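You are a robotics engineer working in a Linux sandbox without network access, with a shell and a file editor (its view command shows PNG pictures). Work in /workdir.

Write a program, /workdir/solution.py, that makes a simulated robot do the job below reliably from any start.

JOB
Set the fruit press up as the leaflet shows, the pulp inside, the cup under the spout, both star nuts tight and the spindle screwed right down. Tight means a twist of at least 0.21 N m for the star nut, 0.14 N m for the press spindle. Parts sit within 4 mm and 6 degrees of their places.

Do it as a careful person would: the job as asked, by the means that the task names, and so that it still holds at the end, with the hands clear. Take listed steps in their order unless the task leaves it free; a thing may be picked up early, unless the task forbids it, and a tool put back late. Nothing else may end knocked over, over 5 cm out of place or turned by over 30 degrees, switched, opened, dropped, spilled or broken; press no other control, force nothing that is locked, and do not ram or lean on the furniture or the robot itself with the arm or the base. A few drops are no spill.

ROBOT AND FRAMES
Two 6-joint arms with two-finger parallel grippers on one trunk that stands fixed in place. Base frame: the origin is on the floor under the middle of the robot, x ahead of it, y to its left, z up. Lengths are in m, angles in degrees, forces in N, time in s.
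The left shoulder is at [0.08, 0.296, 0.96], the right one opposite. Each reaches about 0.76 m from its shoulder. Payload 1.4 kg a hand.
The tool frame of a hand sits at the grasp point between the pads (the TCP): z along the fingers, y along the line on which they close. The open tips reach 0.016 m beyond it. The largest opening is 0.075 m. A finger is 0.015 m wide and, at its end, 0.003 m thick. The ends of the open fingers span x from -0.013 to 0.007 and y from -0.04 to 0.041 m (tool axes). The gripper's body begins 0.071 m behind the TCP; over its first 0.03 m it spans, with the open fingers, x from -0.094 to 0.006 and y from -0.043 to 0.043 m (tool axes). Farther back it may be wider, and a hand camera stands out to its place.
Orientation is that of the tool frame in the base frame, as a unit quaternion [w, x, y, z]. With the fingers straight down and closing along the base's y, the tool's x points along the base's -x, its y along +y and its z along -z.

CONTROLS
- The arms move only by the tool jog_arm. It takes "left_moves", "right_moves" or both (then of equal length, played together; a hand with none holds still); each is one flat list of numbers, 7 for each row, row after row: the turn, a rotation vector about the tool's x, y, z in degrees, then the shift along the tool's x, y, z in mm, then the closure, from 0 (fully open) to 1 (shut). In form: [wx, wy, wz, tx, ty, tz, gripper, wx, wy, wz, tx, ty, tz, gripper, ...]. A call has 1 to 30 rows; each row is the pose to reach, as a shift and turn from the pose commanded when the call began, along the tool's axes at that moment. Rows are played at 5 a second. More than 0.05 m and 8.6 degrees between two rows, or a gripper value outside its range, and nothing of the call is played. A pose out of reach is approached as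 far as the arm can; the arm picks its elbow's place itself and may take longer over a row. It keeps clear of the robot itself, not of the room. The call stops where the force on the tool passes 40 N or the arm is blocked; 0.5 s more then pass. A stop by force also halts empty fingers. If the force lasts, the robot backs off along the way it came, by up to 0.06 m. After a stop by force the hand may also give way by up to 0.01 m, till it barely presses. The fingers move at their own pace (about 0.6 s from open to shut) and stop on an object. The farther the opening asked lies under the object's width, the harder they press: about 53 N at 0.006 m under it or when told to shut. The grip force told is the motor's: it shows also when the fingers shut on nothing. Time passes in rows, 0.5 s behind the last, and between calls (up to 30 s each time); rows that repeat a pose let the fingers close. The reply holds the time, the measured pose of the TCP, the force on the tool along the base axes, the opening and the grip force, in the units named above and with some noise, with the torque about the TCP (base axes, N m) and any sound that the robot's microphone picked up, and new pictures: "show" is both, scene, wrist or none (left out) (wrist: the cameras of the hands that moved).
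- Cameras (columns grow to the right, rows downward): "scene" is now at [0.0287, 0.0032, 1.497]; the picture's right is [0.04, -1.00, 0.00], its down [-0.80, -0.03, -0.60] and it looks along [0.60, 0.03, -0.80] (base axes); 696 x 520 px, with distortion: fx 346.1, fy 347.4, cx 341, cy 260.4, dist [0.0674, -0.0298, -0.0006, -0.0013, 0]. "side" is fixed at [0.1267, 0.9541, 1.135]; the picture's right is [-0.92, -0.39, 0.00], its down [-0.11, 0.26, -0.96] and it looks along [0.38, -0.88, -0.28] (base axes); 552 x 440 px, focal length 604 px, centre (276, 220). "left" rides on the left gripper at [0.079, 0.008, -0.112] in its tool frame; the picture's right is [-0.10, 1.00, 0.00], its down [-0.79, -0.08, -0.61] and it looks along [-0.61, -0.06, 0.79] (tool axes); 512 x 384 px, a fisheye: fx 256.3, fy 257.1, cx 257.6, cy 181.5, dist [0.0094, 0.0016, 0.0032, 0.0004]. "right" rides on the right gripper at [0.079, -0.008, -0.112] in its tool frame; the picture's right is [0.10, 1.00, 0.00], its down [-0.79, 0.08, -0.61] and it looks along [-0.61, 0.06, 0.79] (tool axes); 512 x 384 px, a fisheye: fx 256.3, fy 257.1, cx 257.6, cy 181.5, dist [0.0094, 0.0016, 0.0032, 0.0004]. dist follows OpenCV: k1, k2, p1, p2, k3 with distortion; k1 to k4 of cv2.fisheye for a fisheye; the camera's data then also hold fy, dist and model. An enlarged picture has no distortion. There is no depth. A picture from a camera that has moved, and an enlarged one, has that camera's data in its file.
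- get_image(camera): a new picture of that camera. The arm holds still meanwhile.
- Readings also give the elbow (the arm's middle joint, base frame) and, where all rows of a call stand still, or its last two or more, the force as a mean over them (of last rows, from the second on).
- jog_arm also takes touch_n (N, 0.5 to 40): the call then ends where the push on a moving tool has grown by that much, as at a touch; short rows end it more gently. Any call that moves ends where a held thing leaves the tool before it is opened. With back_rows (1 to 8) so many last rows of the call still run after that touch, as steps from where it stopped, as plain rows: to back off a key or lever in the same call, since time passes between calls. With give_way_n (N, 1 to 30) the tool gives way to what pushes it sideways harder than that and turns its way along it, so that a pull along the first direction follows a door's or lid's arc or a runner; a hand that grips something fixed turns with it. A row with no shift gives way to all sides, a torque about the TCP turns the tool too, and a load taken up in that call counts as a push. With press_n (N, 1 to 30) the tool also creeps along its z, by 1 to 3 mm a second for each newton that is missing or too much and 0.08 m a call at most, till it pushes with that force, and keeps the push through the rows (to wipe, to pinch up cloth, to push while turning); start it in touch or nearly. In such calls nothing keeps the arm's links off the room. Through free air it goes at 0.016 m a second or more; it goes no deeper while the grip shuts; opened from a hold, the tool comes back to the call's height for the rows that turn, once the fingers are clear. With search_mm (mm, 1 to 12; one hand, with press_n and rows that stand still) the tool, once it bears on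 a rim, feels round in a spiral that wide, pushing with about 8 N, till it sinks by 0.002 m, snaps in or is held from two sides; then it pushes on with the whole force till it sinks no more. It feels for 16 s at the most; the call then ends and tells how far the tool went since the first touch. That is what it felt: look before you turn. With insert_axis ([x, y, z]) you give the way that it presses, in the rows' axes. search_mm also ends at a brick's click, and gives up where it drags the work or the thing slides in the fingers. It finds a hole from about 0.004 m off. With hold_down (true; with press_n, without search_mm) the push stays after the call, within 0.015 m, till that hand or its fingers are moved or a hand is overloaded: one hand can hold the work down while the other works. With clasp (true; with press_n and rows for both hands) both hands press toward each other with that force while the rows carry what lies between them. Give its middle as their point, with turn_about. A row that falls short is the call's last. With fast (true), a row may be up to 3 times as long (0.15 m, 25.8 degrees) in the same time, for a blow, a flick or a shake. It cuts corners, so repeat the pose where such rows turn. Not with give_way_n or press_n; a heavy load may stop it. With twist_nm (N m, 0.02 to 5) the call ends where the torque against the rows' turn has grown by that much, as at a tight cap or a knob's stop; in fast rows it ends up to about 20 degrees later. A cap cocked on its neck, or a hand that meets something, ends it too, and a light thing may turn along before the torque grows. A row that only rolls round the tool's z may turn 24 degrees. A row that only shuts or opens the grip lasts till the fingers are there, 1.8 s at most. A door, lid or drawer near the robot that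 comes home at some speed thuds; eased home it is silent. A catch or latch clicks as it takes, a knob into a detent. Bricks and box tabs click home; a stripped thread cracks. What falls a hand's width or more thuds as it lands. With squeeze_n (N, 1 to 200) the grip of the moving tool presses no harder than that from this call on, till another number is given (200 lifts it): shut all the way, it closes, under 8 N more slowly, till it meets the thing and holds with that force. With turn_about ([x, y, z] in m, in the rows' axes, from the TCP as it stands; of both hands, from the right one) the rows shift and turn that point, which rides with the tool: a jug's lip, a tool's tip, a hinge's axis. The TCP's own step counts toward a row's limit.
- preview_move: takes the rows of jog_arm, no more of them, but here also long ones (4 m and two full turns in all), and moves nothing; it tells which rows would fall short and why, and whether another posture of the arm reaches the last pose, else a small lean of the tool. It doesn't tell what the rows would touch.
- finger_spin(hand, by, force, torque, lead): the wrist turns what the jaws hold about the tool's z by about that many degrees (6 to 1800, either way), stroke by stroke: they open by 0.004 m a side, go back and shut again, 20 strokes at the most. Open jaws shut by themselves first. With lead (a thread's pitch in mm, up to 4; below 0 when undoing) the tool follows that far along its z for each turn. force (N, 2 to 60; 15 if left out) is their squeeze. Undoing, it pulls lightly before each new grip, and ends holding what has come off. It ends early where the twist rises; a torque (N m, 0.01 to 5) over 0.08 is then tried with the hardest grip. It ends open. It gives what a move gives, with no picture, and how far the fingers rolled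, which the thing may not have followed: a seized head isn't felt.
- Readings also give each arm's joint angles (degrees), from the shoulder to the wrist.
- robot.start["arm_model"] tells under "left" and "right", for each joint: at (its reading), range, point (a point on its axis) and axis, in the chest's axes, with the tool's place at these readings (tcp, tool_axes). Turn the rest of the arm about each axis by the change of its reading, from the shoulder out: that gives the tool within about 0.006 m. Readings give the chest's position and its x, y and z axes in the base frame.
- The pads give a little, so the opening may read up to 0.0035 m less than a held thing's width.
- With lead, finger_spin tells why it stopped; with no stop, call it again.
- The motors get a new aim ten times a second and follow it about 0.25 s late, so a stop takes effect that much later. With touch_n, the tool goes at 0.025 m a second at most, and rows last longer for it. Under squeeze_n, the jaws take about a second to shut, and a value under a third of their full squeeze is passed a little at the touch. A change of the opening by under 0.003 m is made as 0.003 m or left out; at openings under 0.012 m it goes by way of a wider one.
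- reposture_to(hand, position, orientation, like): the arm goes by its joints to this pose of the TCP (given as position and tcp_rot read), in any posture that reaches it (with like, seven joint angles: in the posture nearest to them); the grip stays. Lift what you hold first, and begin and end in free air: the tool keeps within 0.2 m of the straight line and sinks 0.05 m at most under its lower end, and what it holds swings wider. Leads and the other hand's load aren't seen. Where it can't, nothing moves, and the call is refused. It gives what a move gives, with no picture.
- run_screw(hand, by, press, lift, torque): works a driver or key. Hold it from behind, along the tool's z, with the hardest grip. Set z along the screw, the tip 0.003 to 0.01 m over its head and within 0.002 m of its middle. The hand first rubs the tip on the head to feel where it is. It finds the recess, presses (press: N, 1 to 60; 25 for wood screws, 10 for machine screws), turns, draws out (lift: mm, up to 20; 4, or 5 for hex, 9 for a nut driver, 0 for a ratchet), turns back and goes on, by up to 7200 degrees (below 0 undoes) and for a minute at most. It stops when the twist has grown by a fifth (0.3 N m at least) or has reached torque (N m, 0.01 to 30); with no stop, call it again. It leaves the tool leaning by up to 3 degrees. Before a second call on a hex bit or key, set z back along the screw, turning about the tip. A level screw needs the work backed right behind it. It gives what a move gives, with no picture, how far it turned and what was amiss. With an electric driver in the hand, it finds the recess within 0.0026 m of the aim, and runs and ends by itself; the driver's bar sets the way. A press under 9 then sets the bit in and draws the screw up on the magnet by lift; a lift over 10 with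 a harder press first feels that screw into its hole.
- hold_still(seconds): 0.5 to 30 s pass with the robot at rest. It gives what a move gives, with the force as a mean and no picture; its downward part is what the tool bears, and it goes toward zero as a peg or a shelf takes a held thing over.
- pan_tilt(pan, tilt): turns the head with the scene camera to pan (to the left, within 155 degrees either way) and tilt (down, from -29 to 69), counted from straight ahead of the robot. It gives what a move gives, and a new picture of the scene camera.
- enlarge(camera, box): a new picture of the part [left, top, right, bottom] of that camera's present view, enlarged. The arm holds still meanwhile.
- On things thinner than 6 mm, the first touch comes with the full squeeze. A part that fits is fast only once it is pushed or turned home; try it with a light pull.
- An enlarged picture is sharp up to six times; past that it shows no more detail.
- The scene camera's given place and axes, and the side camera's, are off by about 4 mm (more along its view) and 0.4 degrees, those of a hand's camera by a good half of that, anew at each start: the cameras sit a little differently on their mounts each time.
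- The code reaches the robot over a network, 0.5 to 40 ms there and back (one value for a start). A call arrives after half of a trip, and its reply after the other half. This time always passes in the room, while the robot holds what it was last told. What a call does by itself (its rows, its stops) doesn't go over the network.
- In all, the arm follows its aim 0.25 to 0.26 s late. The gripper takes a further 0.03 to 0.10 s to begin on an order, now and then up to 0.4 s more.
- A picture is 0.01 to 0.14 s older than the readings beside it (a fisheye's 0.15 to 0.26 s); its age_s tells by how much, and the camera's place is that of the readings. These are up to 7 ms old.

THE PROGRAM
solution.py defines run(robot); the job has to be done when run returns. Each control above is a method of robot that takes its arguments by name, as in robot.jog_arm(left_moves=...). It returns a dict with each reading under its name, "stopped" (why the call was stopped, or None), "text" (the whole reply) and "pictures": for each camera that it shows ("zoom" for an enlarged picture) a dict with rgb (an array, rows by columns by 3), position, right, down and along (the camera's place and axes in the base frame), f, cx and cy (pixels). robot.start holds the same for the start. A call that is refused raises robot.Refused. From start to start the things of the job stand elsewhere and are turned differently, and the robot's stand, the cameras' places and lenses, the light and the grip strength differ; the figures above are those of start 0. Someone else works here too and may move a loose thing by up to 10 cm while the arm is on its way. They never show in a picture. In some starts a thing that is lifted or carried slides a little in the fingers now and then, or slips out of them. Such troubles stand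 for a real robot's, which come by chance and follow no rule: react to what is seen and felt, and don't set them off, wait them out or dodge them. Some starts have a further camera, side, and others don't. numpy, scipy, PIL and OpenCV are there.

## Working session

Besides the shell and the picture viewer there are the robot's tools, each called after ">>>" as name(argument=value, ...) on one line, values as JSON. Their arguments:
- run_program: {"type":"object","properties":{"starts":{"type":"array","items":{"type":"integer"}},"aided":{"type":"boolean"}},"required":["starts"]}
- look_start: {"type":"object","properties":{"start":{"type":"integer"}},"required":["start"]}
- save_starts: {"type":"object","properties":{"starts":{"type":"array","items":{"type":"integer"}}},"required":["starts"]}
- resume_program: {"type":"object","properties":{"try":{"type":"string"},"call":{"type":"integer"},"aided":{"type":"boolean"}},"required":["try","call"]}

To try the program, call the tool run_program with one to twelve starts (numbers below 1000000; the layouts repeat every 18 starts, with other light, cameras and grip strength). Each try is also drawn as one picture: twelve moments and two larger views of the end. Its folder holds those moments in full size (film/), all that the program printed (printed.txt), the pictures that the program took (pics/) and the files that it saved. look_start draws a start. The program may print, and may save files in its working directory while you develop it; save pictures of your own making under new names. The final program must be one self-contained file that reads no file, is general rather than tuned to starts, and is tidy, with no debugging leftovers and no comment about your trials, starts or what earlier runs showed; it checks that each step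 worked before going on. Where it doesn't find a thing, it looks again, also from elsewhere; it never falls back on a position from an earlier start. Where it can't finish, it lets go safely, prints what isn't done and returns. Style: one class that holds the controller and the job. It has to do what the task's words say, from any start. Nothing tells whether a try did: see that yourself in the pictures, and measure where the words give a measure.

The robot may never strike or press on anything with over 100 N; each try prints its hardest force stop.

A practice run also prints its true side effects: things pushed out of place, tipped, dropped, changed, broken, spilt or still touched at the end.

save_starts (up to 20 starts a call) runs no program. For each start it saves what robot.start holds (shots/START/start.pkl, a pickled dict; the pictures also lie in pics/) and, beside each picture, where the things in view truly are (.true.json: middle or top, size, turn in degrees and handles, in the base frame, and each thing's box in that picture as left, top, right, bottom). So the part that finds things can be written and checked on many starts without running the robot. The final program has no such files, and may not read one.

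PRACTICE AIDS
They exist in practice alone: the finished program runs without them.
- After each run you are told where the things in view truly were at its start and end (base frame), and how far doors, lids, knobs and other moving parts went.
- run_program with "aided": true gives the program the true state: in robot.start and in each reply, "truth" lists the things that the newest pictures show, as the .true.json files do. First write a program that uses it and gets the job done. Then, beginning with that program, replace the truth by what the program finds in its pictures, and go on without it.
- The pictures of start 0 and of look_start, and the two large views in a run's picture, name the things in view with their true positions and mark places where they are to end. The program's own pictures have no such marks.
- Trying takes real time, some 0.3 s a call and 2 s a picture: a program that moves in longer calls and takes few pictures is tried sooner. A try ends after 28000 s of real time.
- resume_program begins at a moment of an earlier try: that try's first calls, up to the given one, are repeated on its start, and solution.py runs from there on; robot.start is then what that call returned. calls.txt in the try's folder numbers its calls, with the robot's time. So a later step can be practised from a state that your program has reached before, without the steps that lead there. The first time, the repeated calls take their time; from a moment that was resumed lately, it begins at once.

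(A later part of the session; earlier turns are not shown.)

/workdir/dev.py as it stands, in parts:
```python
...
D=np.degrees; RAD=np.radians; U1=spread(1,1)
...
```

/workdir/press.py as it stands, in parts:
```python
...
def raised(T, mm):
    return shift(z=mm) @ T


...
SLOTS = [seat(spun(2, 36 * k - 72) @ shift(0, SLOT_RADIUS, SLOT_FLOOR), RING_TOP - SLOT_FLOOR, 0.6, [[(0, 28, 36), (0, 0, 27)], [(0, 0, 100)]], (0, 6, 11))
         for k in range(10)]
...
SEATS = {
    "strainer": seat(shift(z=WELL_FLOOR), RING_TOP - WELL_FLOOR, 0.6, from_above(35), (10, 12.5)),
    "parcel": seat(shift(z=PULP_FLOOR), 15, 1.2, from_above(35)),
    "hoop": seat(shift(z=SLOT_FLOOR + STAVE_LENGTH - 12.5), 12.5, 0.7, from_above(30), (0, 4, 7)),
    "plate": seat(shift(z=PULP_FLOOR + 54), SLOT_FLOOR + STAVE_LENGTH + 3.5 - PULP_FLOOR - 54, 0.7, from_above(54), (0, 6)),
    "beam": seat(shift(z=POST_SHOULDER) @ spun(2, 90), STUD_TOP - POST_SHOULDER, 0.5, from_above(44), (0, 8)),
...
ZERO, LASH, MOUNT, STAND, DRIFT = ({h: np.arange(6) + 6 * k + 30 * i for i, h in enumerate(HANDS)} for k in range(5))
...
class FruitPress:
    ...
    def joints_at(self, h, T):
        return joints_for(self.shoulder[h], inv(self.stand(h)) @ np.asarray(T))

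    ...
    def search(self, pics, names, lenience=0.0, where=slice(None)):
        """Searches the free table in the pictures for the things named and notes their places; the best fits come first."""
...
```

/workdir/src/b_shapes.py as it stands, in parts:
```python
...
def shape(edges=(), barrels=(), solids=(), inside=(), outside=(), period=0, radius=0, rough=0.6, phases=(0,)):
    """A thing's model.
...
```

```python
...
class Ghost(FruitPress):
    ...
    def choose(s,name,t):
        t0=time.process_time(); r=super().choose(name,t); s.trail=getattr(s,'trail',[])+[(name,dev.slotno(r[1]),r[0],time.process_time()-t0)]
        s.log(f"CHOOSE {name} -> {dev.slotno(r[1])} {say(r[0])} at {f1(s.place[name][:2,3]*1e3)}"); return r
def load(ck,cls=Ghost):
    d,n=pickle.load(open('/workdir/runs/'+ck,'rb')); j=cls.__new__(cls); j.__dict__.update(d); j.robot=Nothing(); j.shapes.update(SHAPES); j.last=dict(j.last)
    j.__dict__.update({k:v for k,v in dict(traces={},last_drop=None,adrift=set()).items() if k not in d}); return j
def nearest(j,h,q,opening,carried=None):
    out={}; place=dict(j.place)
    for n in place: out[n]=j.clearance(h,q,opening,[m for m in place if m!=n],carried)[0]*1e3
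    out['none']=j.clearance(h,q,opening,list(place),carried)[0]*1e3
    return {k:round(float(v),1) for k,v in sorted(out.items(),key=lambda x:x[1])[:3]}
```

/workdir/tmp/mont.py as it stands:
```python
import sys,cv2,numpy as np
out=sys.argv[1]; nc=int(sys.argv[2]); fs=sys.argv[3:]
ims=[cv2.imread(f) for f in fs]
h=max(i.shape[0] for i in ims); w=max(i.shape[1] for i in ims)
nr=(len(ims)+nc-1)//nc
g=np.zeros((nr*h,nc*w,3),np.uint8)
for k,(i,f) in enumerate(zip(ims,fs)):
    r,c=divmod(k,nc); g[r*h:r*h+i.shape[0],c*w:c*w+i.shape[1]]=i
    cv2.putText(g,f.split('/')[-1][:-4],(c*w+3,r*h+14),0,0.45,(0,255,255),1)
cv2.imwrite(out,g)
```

```bash
cd /workdir && cat > tmp/b2.py <<'E'
import sys; sys.path.insert(0,'/workdir/tmp')
from ghost import *
for ck,name,t in (('023_start21/ck/12.pkl','hoop',SEATS['hoop']),('023_start23/ck/12.pkl','hoop',SEATS['hoop']),('023_start25/ck/05.pkl','stave7',SLOTS[3])):
    j=load(ck); plan,t=j.choose(name,t); h=plan['hand']; print(D(j.cal[ZERO[h]]))
    for z in (44,32,15,0):
        T=raised(j.place[name]@plan['take']@plan['grip']['pose'],z); q=j.joints_at(h,T); print(D(q-j.cal[ZERO[h]]),T[:3,3],T[:3,1],nearest(j,h,q,plan['grip']['opening']))
E
timeout 100 python3 tmp/b2.py; timeout 100 python3 tmp/crop.py 500 3 1 023_start21:328:hoop 023_start21:352:hoop 023_start23:583:hoop 023_start25:282:rack 023_start27:215:stave 023_start27:226:stave
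```

```text
CHOOSE hoop -> seat right tilt 6 w 15.5 drop 0 via (0, 0, 30) effort 0.7 at 546.6 -265.6
[-0.4   0.26  0.31  3.01 -0.22  0.76]
[ 11.06  41.7   88.08  46.52  -5.25 -94.98] [ 0.49 -0.28  0.81] [-0.97 -0.26 -0.  ] {'base': 20.1, 'beam': 30.0, 'rack': 30.0}
[ 11.07  42.94  88.93  44.44  -5.25 -94.96] [ 0.49 -0.28  0.8 ] [-0.97 -0.26 -0.  ] {'base': 20.0, 'hoop': 22.3, 'beam': 30.0}
[ 11.09  44.83  89.91  41.57  -5.25 -94.94] [ 0.49 -0.28  0.78] [-0.97 -0.26 -0.  ] {'hoop': 7.9, 'base': 20.0, 'beam': 20.1}
[ 11.11  46.62  90.56  39.12  -5.25 -94.93] [ 0.49 -0.28  0.77] [-0.97 -0.26 -0.  ] {'base': 5.1, 'beam': 5.1, 'rack': 5.1}
CHOOSE hoop -> seat right tilt 0 w 15.5 drop 0 via (0, 0, 30) effort 0.7 at 553.8 -292.1
[-0.3   0.1   0.37  0.05  1.88 -3.15]
[  5.11  43.3   84.69  51.61  -1.66 -97.25] [ 0.5  -0.31  0.81] [-0.96 -0.26 -0.  ] {'base': 26.3, 'rack': 30.0, 'beam': 30.0}
[  5.12  44.49  85.57  49.54  -1.66 -97.25] [ 0.5  -0.31  0.8 ] [-0.96 -0.26 -0.  ] {'hoop': 22.7, 'base': 26.3, 'rack': 30.0}
[  5.13  46.3   86.6   46.7   -1.66 -97.24] [ 0.5  -0.31  0.78] [-0.96 -0.26 -0.  ] {'hoop': 8.1, 'base': 20.5, 'rack': 20.5}
[  5.14  48.04  87.28  44.28  -1.66 -97.23] [ 0.5  -0.31  0.76] [-0.96 -0.26 -0.  ] {'hoop': 5.4, 'base': 5.5, 'rack': 5.5}
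CHOOSE stave7 -> slot3 right tilt 30 w 9 drop 11 via (0, 28, 36) effort 3.3 at 391.7 141.1
[ 0.51  0.58 -0.35 -6.49 -0.49 -2.6 ]
[ 47.07  60.9   36.66  70.4   25.17 -48.79] [0.39 0.13 0.88] [-0.97 -0.23 -0.  ] {'stave7': 24.1, 'stave8': 24.1, 'base': 30.0}
[ 47.08  60.42  40.32  67.22  25.17 -48.79] [0.39 0.13 0.86] [-0.97 -0.23 -0.  ] {'stave7': 12.1, 'stave8': 16.6, 'stave1': 29.6}
[ 47.09  60.3   44.39  63.25  25.17 -48.78] [0.39 0.13 0.85] [-0.97 -0.23 -0.  ] {'stave7': 4.0, 'stave8': 15.1, 'stave1': 25.1}
[ 47.09  60.6   47.24  60.1   25.17 -48.77] [0.39 0.13 0.83] [-0.97 -0.23 -0.  ] {'stave7': 4.0, 'stave8': 14.1, 'stave1': 19.5}
```

View /workdir/tmp/m.png

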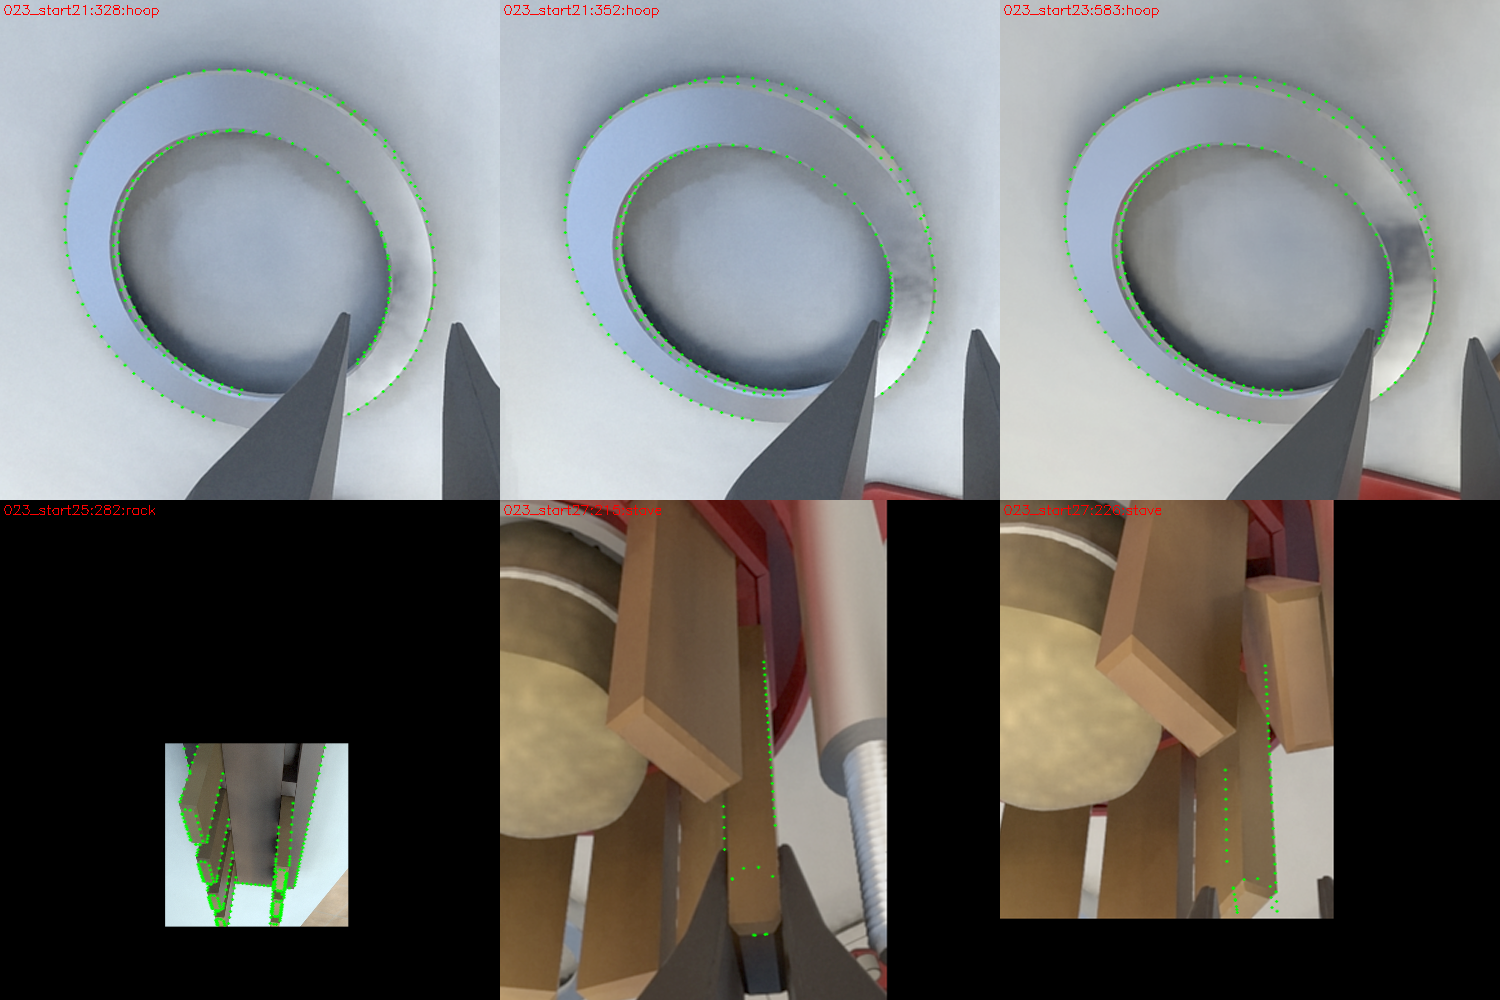

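```bash
cd /workdir && cat > tmp/stat2.py <<'E'
import sys,re,glob,numpy as np
rows=[]
for f in sorted(glob.glob(f'/workdir/runs/{sys.argv[1]}_start*/log.txt')):
    cur=None
    for l in open(f):
        m=re.search(r'CHOOSE (\w+) -> (\w+) (\w+) tilt (\S+) w (\S+).* at (.*)',l)
        if m: cur=(f.split('/')[-2][-2:],l.split()[0][1:],m[1],m[3],m[4],m[6])
        m=re.search(r'glide (.*) err (.*) F',l)
        if m and cur:
            d=np.array(m[1].split(),float); e=np.array(m[2].split(),float); rows.append((np.hypot(*e[:2]),np.hypot(*d[:2]),cur,d,e)); cur=None
a=np.array([r[:2] for r in rows]); print(len(a),np.percentile(a,[50,75,90,97],axis=0).round(1).T)
for r in sorted(rows,key=lambda r:-max(r[:2]))[:16]: print(r[2],r[3],r[4])
E
python3 tmp/stat2.py 023; sed -n '326,332p;349,356p' runs/023_start21/calls.txt | cut -c1-100
```

```text
196 [[1.  1.6 2.4 5.3]
 [1.7 2.5 3.5 4.9]]
('23', '341', 'stave9', 'right', '18', '386.3 -372.1') [  3.3  -0.9 -31.3] [-11.8   5.3 -16.2   1.6   3.6   0.3]
('25', '280', 'stave7', 'right', '30', '391.7 141.1') [ -1.6  -1.1 -34. ] [ 8.6  9.1 17.5  2.8 -2.4 -0. ]
('21', '350', 'hoop', 'right', '0', '571.6 -264.7') [-10.2  -0.7 -32.4] [12.5  0.6 10.7  0.3 -2.9 -0.1]
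('21', '370', 'hoop', 'right', '0', '571.3 -265.8') [  9.6   2.2 -27.2] [-2.  -0.1 -6.3 -0.3  0.3  0.1]
('23', '578', 'hoop', 'right', '0', '553.8 -292.1') [  4.    1.3 -28.2] [-7.6 -1.1  8.2 -0.2  1.2  0. ]
('21', '323', 'hoop', 'right', '6', '546.6 -265.6') [  3.8   0.8 -29.3] [-6.5 -1.1  8.8 -0.2  1.3  0. ]
('23', '193', 'stave4', 'right', '30', '331.3 66.7') [  5.5  -2.2 -34.9] [-4.6  0.5 -2.1 -0.1  0.9  0.2]
('25', '300', 'stave7', 'right', '30', '391.8 140.4') [ -1.1   4.8 -27.7] [-3.  -5.1  1.6 -0.8  0.4 -0.2]
('21', '536', 'nut1', 'left', '36', '279.9 -82.7') [  2.2   4.4 -38. ] [-1.  -5.1  6.6 -1.1  0.3 -0.1]
('21', '659', 'spindle', 'left', '90', '621.2 128.2') [  4.1  -2.9 -26.5] [-1.4  0.3 -2.1  0.1  0.6  0.2]
('21', '49', 'parcel', 'left', '24', '500.6 151.3') [  4.5  -1.8 -28.5] [-2.1  1.2 -2.5  0.1  0.5  0. ]
('27', '85', 'stave0', 'left', '42', '412.2 271.7') [  3.7   3.1 -30.1] [-1.4 -1.4  0.  -0.1  0.  -0.1]
('27', '34', 'strainer', 'right', '10', '428.0 -339.9') [  4.7  -0.7 -29.4] [-4.5 -0.2 -2.2  0.1  0.6 -0.2]
('26', '339', 'beam', 'left', '48', '315.4 -261.9') [ -2.9  -3.6 -32.7] [1.9 2.4 0.4 0.4 0.3 0.3]
('23', '662', 'nut0', 'right', '18', '268.1 17.2') [  4.    2.2 -32.8] [-4.  -2.1 -0.1  0.   0.2 -0. ]
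('23', '618', 'plate', 'right', '12', '414.7 -277.2') [  3.2   2.6 -27.5] [-3.9 -2.1 -2.5 -0.6  1.2 -0.2]
326 651.0 s jog_arm
327 651.7 s jog_arm
328 651.7 s enlarge
329 652.9 s jog_arm
330 655.0 s jog_arm
331 656.5 s jog_arm
332 658.0 s jog_arm
349 683.6 s jog_arm
350 683.6 s enlarge
351 689.8 s jog_arm
352 689.8 s enlarge
353 690.9 s jog_arm
354 692.2 s jog_arm
355 692.9 s reposture_to
356 694.4 s jog_arm
```

```bash
cd /workdir && awk '{n=substr($1,2)+0} n>=328 && n<=362' runs/023_start23/log.txt | cut -c1-140; echo; awk '{n=substr($1,2)+0} n>=363 && n<=384' runs/023_start21/log.txt | cut -c1-140; grep -c "as far as" runs/023_start21/calls.txt; grep -h "fix_aim" runs/023_start*/log.txt | wc -l
```

```text
[332 641s]   settle False 5 5.5 0.3 2.9 1.4 0.5 -0.8 -> 5.9 -0.2 2.5 0.4 0.5 -0.1
[333 642s]   glide -6.5 0.6 -5.6 err 6.3 -0.6 6.0 -0.0 -1.2 -0.1 F 2.8 -2.1 5.3 
[335 647s]   glide -11.3 2.7 -5.3 err 13.2 -2.7 6.0 -0.6 -2.4 -0.1 F 5.6 -2.6 2.0 
[336 649s]   glide -10.2 2.0 -2.5 err 1.9 1.6 2.9 0.2 -0.4 0.3 F 0.1 -1.2 0.0 
[337 649s]   measure stave9 0.79 -0.7 0.6 -2.0 0.3 0.0 -0.3
[338 650s]   settle True 1 1.2 2.3 1.0 0.5 -0.3 -0.0 -> 0.9 1.4 0.9 0.4 -0.2 -0.2
[339 652s]   glide -0.6 -0.9 -3.9 err 7.7 -2.1 3.4 -0.4 -1.3 0.1 F -3.2 1.9 15.2 
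[341 655s] CHOOSE stave9 -> slot3 right tilt 18 w 9 drop 0 via (0, 28, 36) effort 0.9 at 386.3 -372.1
[343 659s]   measure stave9 0.74 7.3 -0.6 0.9 -0.2 0.1 2.3
[345 662s]   glide 3.3 -0.9 -31.3 err -11.8 5.3 -16.2 1.6 3.6 0.3 F -0.2 1.0 3.8 
[350 670s]   settle False 5 -12.3 5.6 -16.5 1.6 3.6 0.3 -> -8.2 1.8 -2.2 0.2 1.7 -0.3
[351 671s]   close 1 gap 8.3 36.4
[354 678s]   base right True share 0.66 moved 0.2 -0.4 -0.0 0.0 0.0 0.0 | base 0.1 -0.2 0.0 0.0
[354 678s]   measure stave9 0.94 -2.7 -0.6 -2.5 -0.3 0.6 0.3
[356 681s]   glide 0.2 0.7 -5.3 err -4.3 -2.0 -4.2 -0.1 0.7 -0.2 F -3.1 -2.0 4.0 
[357 681s]   base right True share 0.67 moved -0.1 0.2 -0.0 0.0 -0.0 0.0 | base -0.0 0.1 -0.0 0.0
[357 681s]   measure stave9 0.94 -0.4 0.1 0.1 -0.1 0.3 0.1
[362 689s]   settle False 5 -4.6 -2.1 -4.1 -0.2 0.9 -0.1 -> -2.2 0.1 -1.0 0.2 0.3 0.9

[367 714s]   base scene True share 0.83 moved 0.0 0.0 0.0 0.0 -0.0 0.0 | base -0.0 -0.0 -0.0 0.0
[369 715s]   base scene True share 0.83 moved 0.0 0.0 0.0 0.0 -0.0 0.0 | base -0.0 -0.0 -0.0 0.0
[370 715s]   measure hoop 0.76 -1.2 -1.5 -1.2 -0.1 -0.5 0.0
[370 715s]   sight scene hoop True
[370 715s] FOUND hoop 571.3 -265.8 739.9 lean 0
[370 715s] CHOOSE hoop -> seat right tilt 0 w 15.5 drop 0 via (0, 0, 30) effort 1.1 at 571.3 -265.8
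[373 723s]   measure hoop 0.78 -2.7 -0.3 0.4 0.1 0.1 0.0
[375 727s]   glide 9.6 2.2 -27.2 err -2.0 -0.1 -6.3 -0.3 0.3 0.1 F 0.2 -0.3 6.2 
[380 734s]   settle False 5 -2.1 -0.1 -6.3 -0.3 0.3 0.1 -> 4.9 0.2 0.7 1.3 -1.3 0.0
[381 736s]   close 1 gap 15.8 32.7
[384 744s]   base right True share 0.68 moved -0.3 0.3 0.0 0.0 0.0 -0.0 | base -0.1 0.1 -0.0 -0.0
[384 744s]   measure hoop 0.81 -0.6 -1.1 -1.1 -0.4 1.3 -0.2
0
62
```

```bash
cd /workdir && cat > tmp/b3.py <<'E'
import glob,pickle,numpy as np
np.set_printoptions(suppress=True,linewidth=200,precision=2)
L=[]
for f in sorted(glob.glob('/workdir/runs/023_start*/ck/*.pkl')):
    d,n=pickle.load(open(f,'rb'))
    for h in('left','right'): L.append(np.degrees(d['lag'][h]).T.ravel())
    if f.endswith(('21/ck/12.pkl','23/ck/12.pkl','25/ck/05.pkl')): print(f[-14:],L[-1])
L=np.array(L); print(np.percentile(L,[0,2,10,50,90,98,100],axis=0))
E
timeout 200 python3 tmp/b3.py; grep -B14 -m1 "PRINT" runs/023_start28/log.txt | cut -c1-130;  grep -A12 -m1 "PRINT" runs/023_start28/log.txt | cut -c1-130
```

```text
rt21/ck/12.pkl [ 0.   -0.19 -0.04  0.03 -0.05 -0.06  0.37  1.39  1.07  1.14  0.63  0.66]
rt23/ck/12.pkl [-0.57  0.17 -0.15 -0.83 -0.56 -0.17  0.24  1.34  0.72  0.81  0.94  0.77]
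rt25/ck/05.pkl [-0.26 -0.12 -0.29  0.06  0.08  0.02  0.3   1.38  0.93  1.07  0.94  0.55]
[[-0.67 -0.8  -0.87 -1.33 -1.1  -0.54  0.16  0.96  0.59  0.48  0.45  0.3 ]
 [-0.53 -0.49 -0.65 -0.45 -0.55 -0.23  0.2   1.07  0.7   0.55  0.48  0.42]
 [-0.12 -0.36 -0.45 -0.24 -0.2  -0.16  0.23  1.18  0.79  0.64  0.57  0.47]
 [ 0.   -0.15 -0.21 -0.02 -0.02  0.    0.34  1.34  0.93  0.85  0.71  0.58]
 [ 0.12  0.01  0.05  0.16  0.13  0.1   0.42  1.46  1.13  1.09  0.88  0.69]
 [ 0.22  0.17  0.21  0.3   0.46  0.19  0.48  1.57  1.24  1.18  1.01  0.77]
 [ 0.34  0.56  0.41  1.82  0.52  0.34  0.76  1.86  1.34  2.94  1.09  0.89]]
[11 26s]   base left True share 0.82 moved 1.8 3.7 0.1 -0.0 0.1 0.3 | base 0.5 1.0 0.8 -0.1
[13 32s]   base left True share 0.85 moved -5.7 -0.5 -3.4 -0.0 0.5 0.1 | base -0.6 -0.3 0.4 0.0
[15 39s]   base left True share 0.82 moved -0.5 0.5 -0.7 -0.0 0.1 -0.1 | base -0.6 0.5 0.2 0.0
[17 44s]   base left True share 0.79 moved 0.2 -0.5 1.1 -0.1 -0.0 0.1 | base 0.3 -0.2 -0.6 -0.0
[19 48s]   base left True share 0.93 moved -0.3 -0.3 0.3 -0.1 0.0 0.0 | base -0.3 -0.1 0.0 0.0
[22 57s]   base right True share 0.87 moved -0.8 -18.3 -13.1 -2.8 2.6 1.9 | base 4.7 2.0 0.7 0.3
[24 61s]   base right True share 0.83 moved 7.4 -4.0 8.1 -0.5 -0.8 0.4 | base 1.9 1.1 -0.5 0.2
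[27 70s]   base right True share 0.75 moved 6.3 1.2 0.7 0.1 0.5 -0.1 | base 2.4 0.8 -0.9 0.2
[29 74s]   base right True share 0.77 moved -0.3 -0.2 -1.3 -0.1 0.0 0.0 | base 0.2 0.3 -0.3 0.0
[31 79s]   base right True share 0.82 moved 0.0 -0.1 -0.1 0.0 0.0 0.0 | base 0.1 0.0 0.0 0.0
[33 85s]   base right True share 0.88 moved 2.0 0.3 0.8 0.1 0.0 0.0 | base 0.2 0.5 1.0 0.0
[33 85s] CHECKPOINT 00 cpu 11
[33 85s] CHOOSE strainer -> seat right tilt 10 w 7.5 drop 12.5 via (0, 0, 35) effort 1.6 at 336.0 -381.2
[35 91s]   measure strainer 0.07 9.1 0.0 1.3 -0.0 -0.0 -0.0
PRINT Trying again: the strainer is not where it was. 
PRINT Trying again: the strainer is not where it was. 
[39 99s]   base scene True share 0.85 moved -0.1 -0.3 0.0 0.0 -0.0 -0.2 | base -0.3 -0.4 -0.1 -0.2
[41 100s]   base scene True share 0.85 moved -0.0 -0.0 0.0 0.0 -0.0 -0.0 | base -0.1 -0.0 -0.0 -0.0
[42 100s]   measure strainer 0.05 -0.3 0.1 -0.6 -0.0 0.0 0.0
[42 100s]   measure strainer 0.08 3.2 -1.1 11.3 0.1 -0.8 -0.0
[42 100s]   sight scene strainer False
[47 106s]   measure strainer 0.05 0.4 -0.1 0.3 -0.0 0.1 0.0
[47 106s]   measure strainer 0.07 1.9 -0.2 1.8 -0.2 -0.1 0.0
[47 106s]   sight right strainer False
[47 106s] inspect strainer 388.3 -400.0 True 387.2 -401.0 740.9
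[47 106s] FOUND strainer 387.2 -401.0 740.9 lean 0
[47 106s] CHOOSE strainer -> seat right tilt 10 w 7.5 drop 12.5 via (0, 0, 35) effort 1.6 at 387.2 -401.0
[49 114s]   measure strainer 0.86 2.7 -0.3 -1.4 -0.1 0.1 0.0
```

```bash
cd /workdir && awk '{n=substr($1,2)+0} (n>=49 && n<=75) || /PRINT/' runs/023_start28/log.txt | cut -c1-130 | head -42; echo; awk '/CHECKPOINT 18/{f=1} f' runs/023_start24/log.txt | grep -E "inspect|PRINT|measure cup|CHOOSE" | head -14 | cut -c1-130; grep SURVEY runs/023_start24/log.txt
```

```text
PRINT Trying again: the strainer is not where it was. 
[49 114s]   measure strainer 0.86 2.7 -0.3 -1.4 -0.1 0.1 0.0
[51 117s]   glide 2.4 -0.2 -31.4 err -1.7 -0.3 0.1 -0.2 0.2 0.1 F 0.1 -1.1 2.7 
[52 119s]   settle True 1 -1.7 -0.4 0.0 -0.2 0.2 0.1 -> 0.9 -0.6 0.0 -0.2 -0.5 -0.0
[53 121s]   close 1 gap 6.0 27.0
[55 123s]   !! stopped in row 23 (right hand): the held thing left the tool; the commanded pose is now the measured one []
[56 129s]   fix_aim set()
PRINT Trying again: the strainer slipped out of the fingers. 
[62 142s]   base scene True share 0.86 moved 0.0 -0.0 -0.0 0.0 -0.0 -0.0 | base -0.1 -0.0 -0.0 -0.0
[64 143s]   base scene True share 0.85 moved 0.0 -0.0 -0.0 0.0 -0.0 -0.0 | base -0.0 -0.0 -0.0 -0.0
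[65 143s]   measure strainer 0.00 0.0 0.0 0.0 0.0 0.0 0.0
[65 143s]   measure strainer 0.00 0.0 0.0 0.0 0.0 0.0 0.0
[65 143s]   sight scene strainer False
[66 143s]   measure strainer 0.00 0.0 0.0 0.0 -0.0 -0.0 0.0
[66 143s]   measure strainer 0.00 0.0 0.0 0.0 -0.0 -0.0 0.0
[66 143s]   sight scene strainer False
[69 143s] inspect strainer 997.1 280.6 False 
[71 150s]   measure strainer 0.00 0.0 0.0 0.0 0.0 0.0 0.0
[71 150s]   measure strainer 0.00 0.0 0.0 0.0 0.0 0.0 0.0
[71 150s]   sight right strainer False
[71 150s]   measure strainer 0.00 0.0 0.0 0.0 -0.0 -0.0 0.0
[71 150s]   measure strainer 0.00 0.0 0.0 0.0 -0.0 -0.0 0.0
[71 150s]   sight right strainer False
[71 150s] inspect strainer 389.9 -401.2 False 
[73 156s]   measure strainer 0.00 0.0 0.0 0.0 0.0 0.0 0.0
[73 156s]   measure strainer 0.00 0.0 0.0 0.0 0.0 0.0 0.0
[73 156s]   sight right strainer False
[73 156s]   measure strainer 0.00 0.0 0.0 0.0 -0.0 -0.0 0.0
[73 156s]   measure strainer 0.00 0.0 0.0 0.0 -0.0 -0.0 0.0
[73 156s]   sight right strainer False
[73 156s] inspect strainer 336.0 -381.2 False 
[75 161s]   measure strainer 0.00 0.0 0.0 0.1 0.0 -0.0 -0.0
[75 161s]   measure strainer 0.28 1.0 2.8 27.1 1.2 3.2 -0.0
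[75 161s]   sight right strainer False
[75 161s]   measure strainer 0.00 0.0 0.0 0.0 -0.0 -0.0 0.0
[75 161s]   measure strainer 0.07 1.0 0.8 16.6 1.6 -2.0 -0.0
[75 161s]   sight right strainer False
[75 161s] inspect strainer 389.9 -401.2 False 
PRINT Trying again: the strainer is not to be found. 
PRINT Trying again: the strainer is not to be found. 
PRINT Trying again: the strainer is not to be found. 
PRINT Trying again: the strainer is not to be found. 

[701 1498s] inspect cup 699.3 -274.8 False 
[705 1510s] inspect cup 220.0 0.0 False 
[707 1514s] inspect cup 220.0 150.0 False 
[710 1524s] inspect cup 220.0 -150.0 False 
[713 1532s] inspect cup 220.0 300.0 False 
[716 1539s] inspect cup 220.0 -300.0 False 
[716 1539s] inspect cup 589.8 -47.8 False 
[719 1548s] inspect cup 439.8 102.2 False 
[722 1559s] inspect cup 439.8 -197.8 False 
PRINT Trying again: the cup is not to be found. 
[733 1575s] inspect cup 699.2 -275.1 False 
[736 1586s] inspect cup 220.0 0.0 False 
[738 1589s] inspect cup 220.0 150.0 False 
[741 1599s] inspect cup 220.0 -150.0 False 
[7 10s] SURVEY base(435,-47) rack(338,224) beam(286,-345) plate(407,-244) hoop(534,-245) strainer(476,-452) parcel(479,157) block(492,236) cup(??) spindle(647,281) nut0(239,18) nut1(311,-200) yaw -178
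```

```bash
cd /workdir && grep -B5 -A9 "slipped" runs/023_start19/log.txt runs/023_start23/log.txt | cut -c15-150 | sed 's/log.txt//' | head -44; grep -l "slipped\|left the tool" runs/02[0-2]_start*/log.txt; grep -h -B3 "left the tool" runs/022_start*/log.txt | cut -c1-120 | head -20
```

```text
19/-[299 590s]   measure hoop 0.72 0.9 -4.3 -0.6 0.0 -0.1 -0.0
19/-[301 593s]   glide 0.4 2.8 -31.4 err 0.4 -1.2 0.5 0.1 -0.0 -0.1 F 1.2 -1.2 3.0 
19/-[302 594s]   close 1 gap 15.3 35.7
19/-[304 596s]   !! stopped in row 7 (right hand): the held thing left the tool; the commanded pose is now the measured one []
19/-[305 600s]   fix_aim set()
19/:PRINT Trying again: the hoop slipped out of the fingers. 
19/-[310 608s]   base scene True share 0.79 moved 0.2 -0.3 0.0 0.0 0.0 -0.0 | base 0.2 -0.3 0.0 -0.0
19/-[312 609s]   base scene True share 0.81 moved 0.0 -0.0 0.0 -0.0 0.0 -0.0 | base 0.0 -0.0 0.0 -0.0
19/-[313 609s]   measure hoop 0.03 0.1 0.3 -0.2 0.0 0.0 0.0
19/-[313 609s]   measure hoop 0.04 -0.3 0.8 -3.0 0.4 -0.2 0.0
19/-[313 609s]   sight scene hoop False
19/-[318 616s]   measure hoop 0.06 0.1 0.0 -0.0 0.0 0.0 0.0
19/-[318 616s]   measure hoop 0.04 0.2 0.3 -0.3 0.0 0.4 0.0
19/-[318 616s]   sight right hoop False
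19/-[318 616s] inspect hoop 520.0 -296.8 True 521.3 -299.7 741.8

23/-[72 165s]   glide -0.8 0.4 -36.3 err 0.6 0.2 2.8 0.1 -0.2 0.3 F -1.2 1.8 2.9 
23/-[77 173s]   settle True 5 0.6 0.3 2.8 0.1 -0.2 0.3 -> -0.2 0.1 1.4 0.6 -0.3 0.9
23/-[78 176s]   close 1 gap 59.8 5.9
23/-[79 176s]   !! stopped in row 6 (left hand): the held thing left the tool; the commanded pose is now the measured one []
23/-[80 179s]   fix_aim set()
23/:PRINT Trying again: the parcel slipped out of the fingers. 
23/-[85 188s]   base scene True share 0.86 moved 0.1 -0.0 -0.0 0.0 -0.0 0.1 | base 0.1 0.0 -0.0 0.0
23/-[87 190s]   base scene True share 0.86 moved 0.0 0.0 -0.0 0.0 -0.0 0.0 | base 0.0 0.0 -0.0 0.0
23/-[88 190s]   measure parcel 0.98 -0.1 -0.8 -0.3 0.4 0.1 -0.0
23/-[88 190s]   sight scene parcel True
23/-[88 190s] FOUND parcel 532.7 65.9 739.7 lean 0
23/-[88 190s] CHOOSE parcel -> seat left tilt 42 w 59 drop 0 via (0, 0, 35) effort 0.9 at 532.7 65.9
23/-[90 196s]   measure parcel 1.00 -2.2 1.1 -0.3 -0.0 -0.0 -0.0
23/-[92 200s]   glide 0.9 -1.8 -31.2 err -0.3 -0.6 -0.2 0.0 0.1 -0.1 F 0.7 1.1 3.1 
23/-[93 202s]   close 1 gap 59.4 5.7
runs/022_start11/log.txt
[36 128s]   measure strainer 0.91 2.2 -3.3 0.4 -0.1 0.0 0.0
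[38 131s]   glide -1.0 -0.6 -33.5 err 0.0 0.2 0.3 0.0 -0.1 0.0 F 0.8 1.0 3.4 
[39 132s]   close 1 gap 7.0 41.8
[41 134s]   !! stopped in row 6 (right hand): the held thing left the tool; the commanded pose is now the measured one [
```

```bash
cd /workdir && ls runs/023_start24/pics | grep png | tr '\n' ' ' | cut -c1-900; echo; grep -h "measure cup" runs/023_start*/log.txt | awk '{print $5}' | tr '\n' ' '; ls runs/023_start*/fit/*cup* | sed 's/runs.023_start//; s/.fit./:/; s/_cup.pkl//' | tr '\n' ' '
```

```text
000_left.png 000_right.png 000_scene.png 000_side.png 004_scene.png 005_zoom.png 006_zoom.png 007_zoom.png 008_zoom.png 011_zoom.png 014_zoom.png 016_zoom.png 019_zoom.png 021_zoom.png 024_zoom.png 030_zoom.png 032_zoom.png 035_zoom.png 037_zoom.png 040_zoom.png 043_zoom.png 045_zoom.png 054_zoom.png 056_zoom.png 065_zoom.png 071_zoom.png 075_scene.png 076_zoom.png 077_scene.png 078_zoom.png 079_zoom.png 080_zoom.png 081_zoom.png 082_zoom.png 084_zoom.png 087_zoom.png 094_zoom.png 096_zoom.png 102_zoom.png 107_zoom.png 118_zoom.png 121_zoom.png 128_zoom.png 131_zoom.png 133_zoom.png 140_zoom.png 144_zoom.png 152_zoom.png 156_zoom.png 164_zoom.png 167_zoom.png 173_zoom.png 177_zoom.png 183_zoom.png 187_zoom.png 193_zoom.png 198_zoom.png 204_zoom.png 206_zoom.png 215_zoom.png 217_zoom.png 224_zoom.png 226_zoom.png 232_zoom.png 236_zoom.png 243_zoom.png 246_zoom.png 257_zoom.png 259_zoom.pn

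0.78 0.76 0.81 0.82 0.88 0.91 0.88 0.90 0.93 0.96 0.95 0.90 0.96 0.84 0.82 0.88 0.82 0.54 0.87 0.87 0.81 0.77 0.72 0.76 0.82 19:0758 19:0765 19:0767 19:0778 20:0729 20:0735 20:0737 20:0745 21:0793 21:0799 21:0801 21:0807 21:0811 22:0702 22:0709 22:0711 22:0718 24:0871 24:0878 24:0880 24:0887 29:0860 29:0869 29:0871 29:0877 
```

```bash
cd /workdir && ls runs/023_start24/pics | grep png | tail -n 30 | tr '\n' ' '; timeout 100 python3 tmp/crop.py 300 4 1 023_start19:758:cup 023_start20:729:cup 023_start21:793:cup 023_start22:702:cup 023_start24:871:cup 023_start29:860:cup 023_start24:887:cup 023_start21:811:cup; cp tmp/m.png tmp/m2.png; python3 tmp/mont.py tmp/m3.png 2 runs/023_start24/pics/004_scene.png runs/023_start24/pics/008_zoom.png; python3 - <<'E'
import cv2,numpy as np
a=cv2.imread('/workdir/tmp/m2.png'); b=cv2.imread('/workdir/tmp/m3.png'); b=cv2.resize(b,None,fx=1200/b.shape[1],fy=1200/b.shape[1]); cv2.imwrite('/workdir/tmp/m.png',np.vstack([a,b]))
E
```

```text
883_scene.png 884_zoom.png 885_scene.png 886_zoom.png 887_zoom.png 888_zoom.png 889_zoom.png 891_zoom.png 895_zoom.png 897_zoom.png 900_zoom.png 903_zoom.png 906_zoom.png 909_zoom.png 912_zoom.png 915_zoom.png 918_scene.png 919_zoom.png 920_scene.png 921_zoom.png 922_zoom.png 923_zoom.png 924_zoom.png 926_zoom.png 928_zoom.png 935_zoom.png 937_zoom.png 944_zoom.png 947_scene.png 948_zoom.png 
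```

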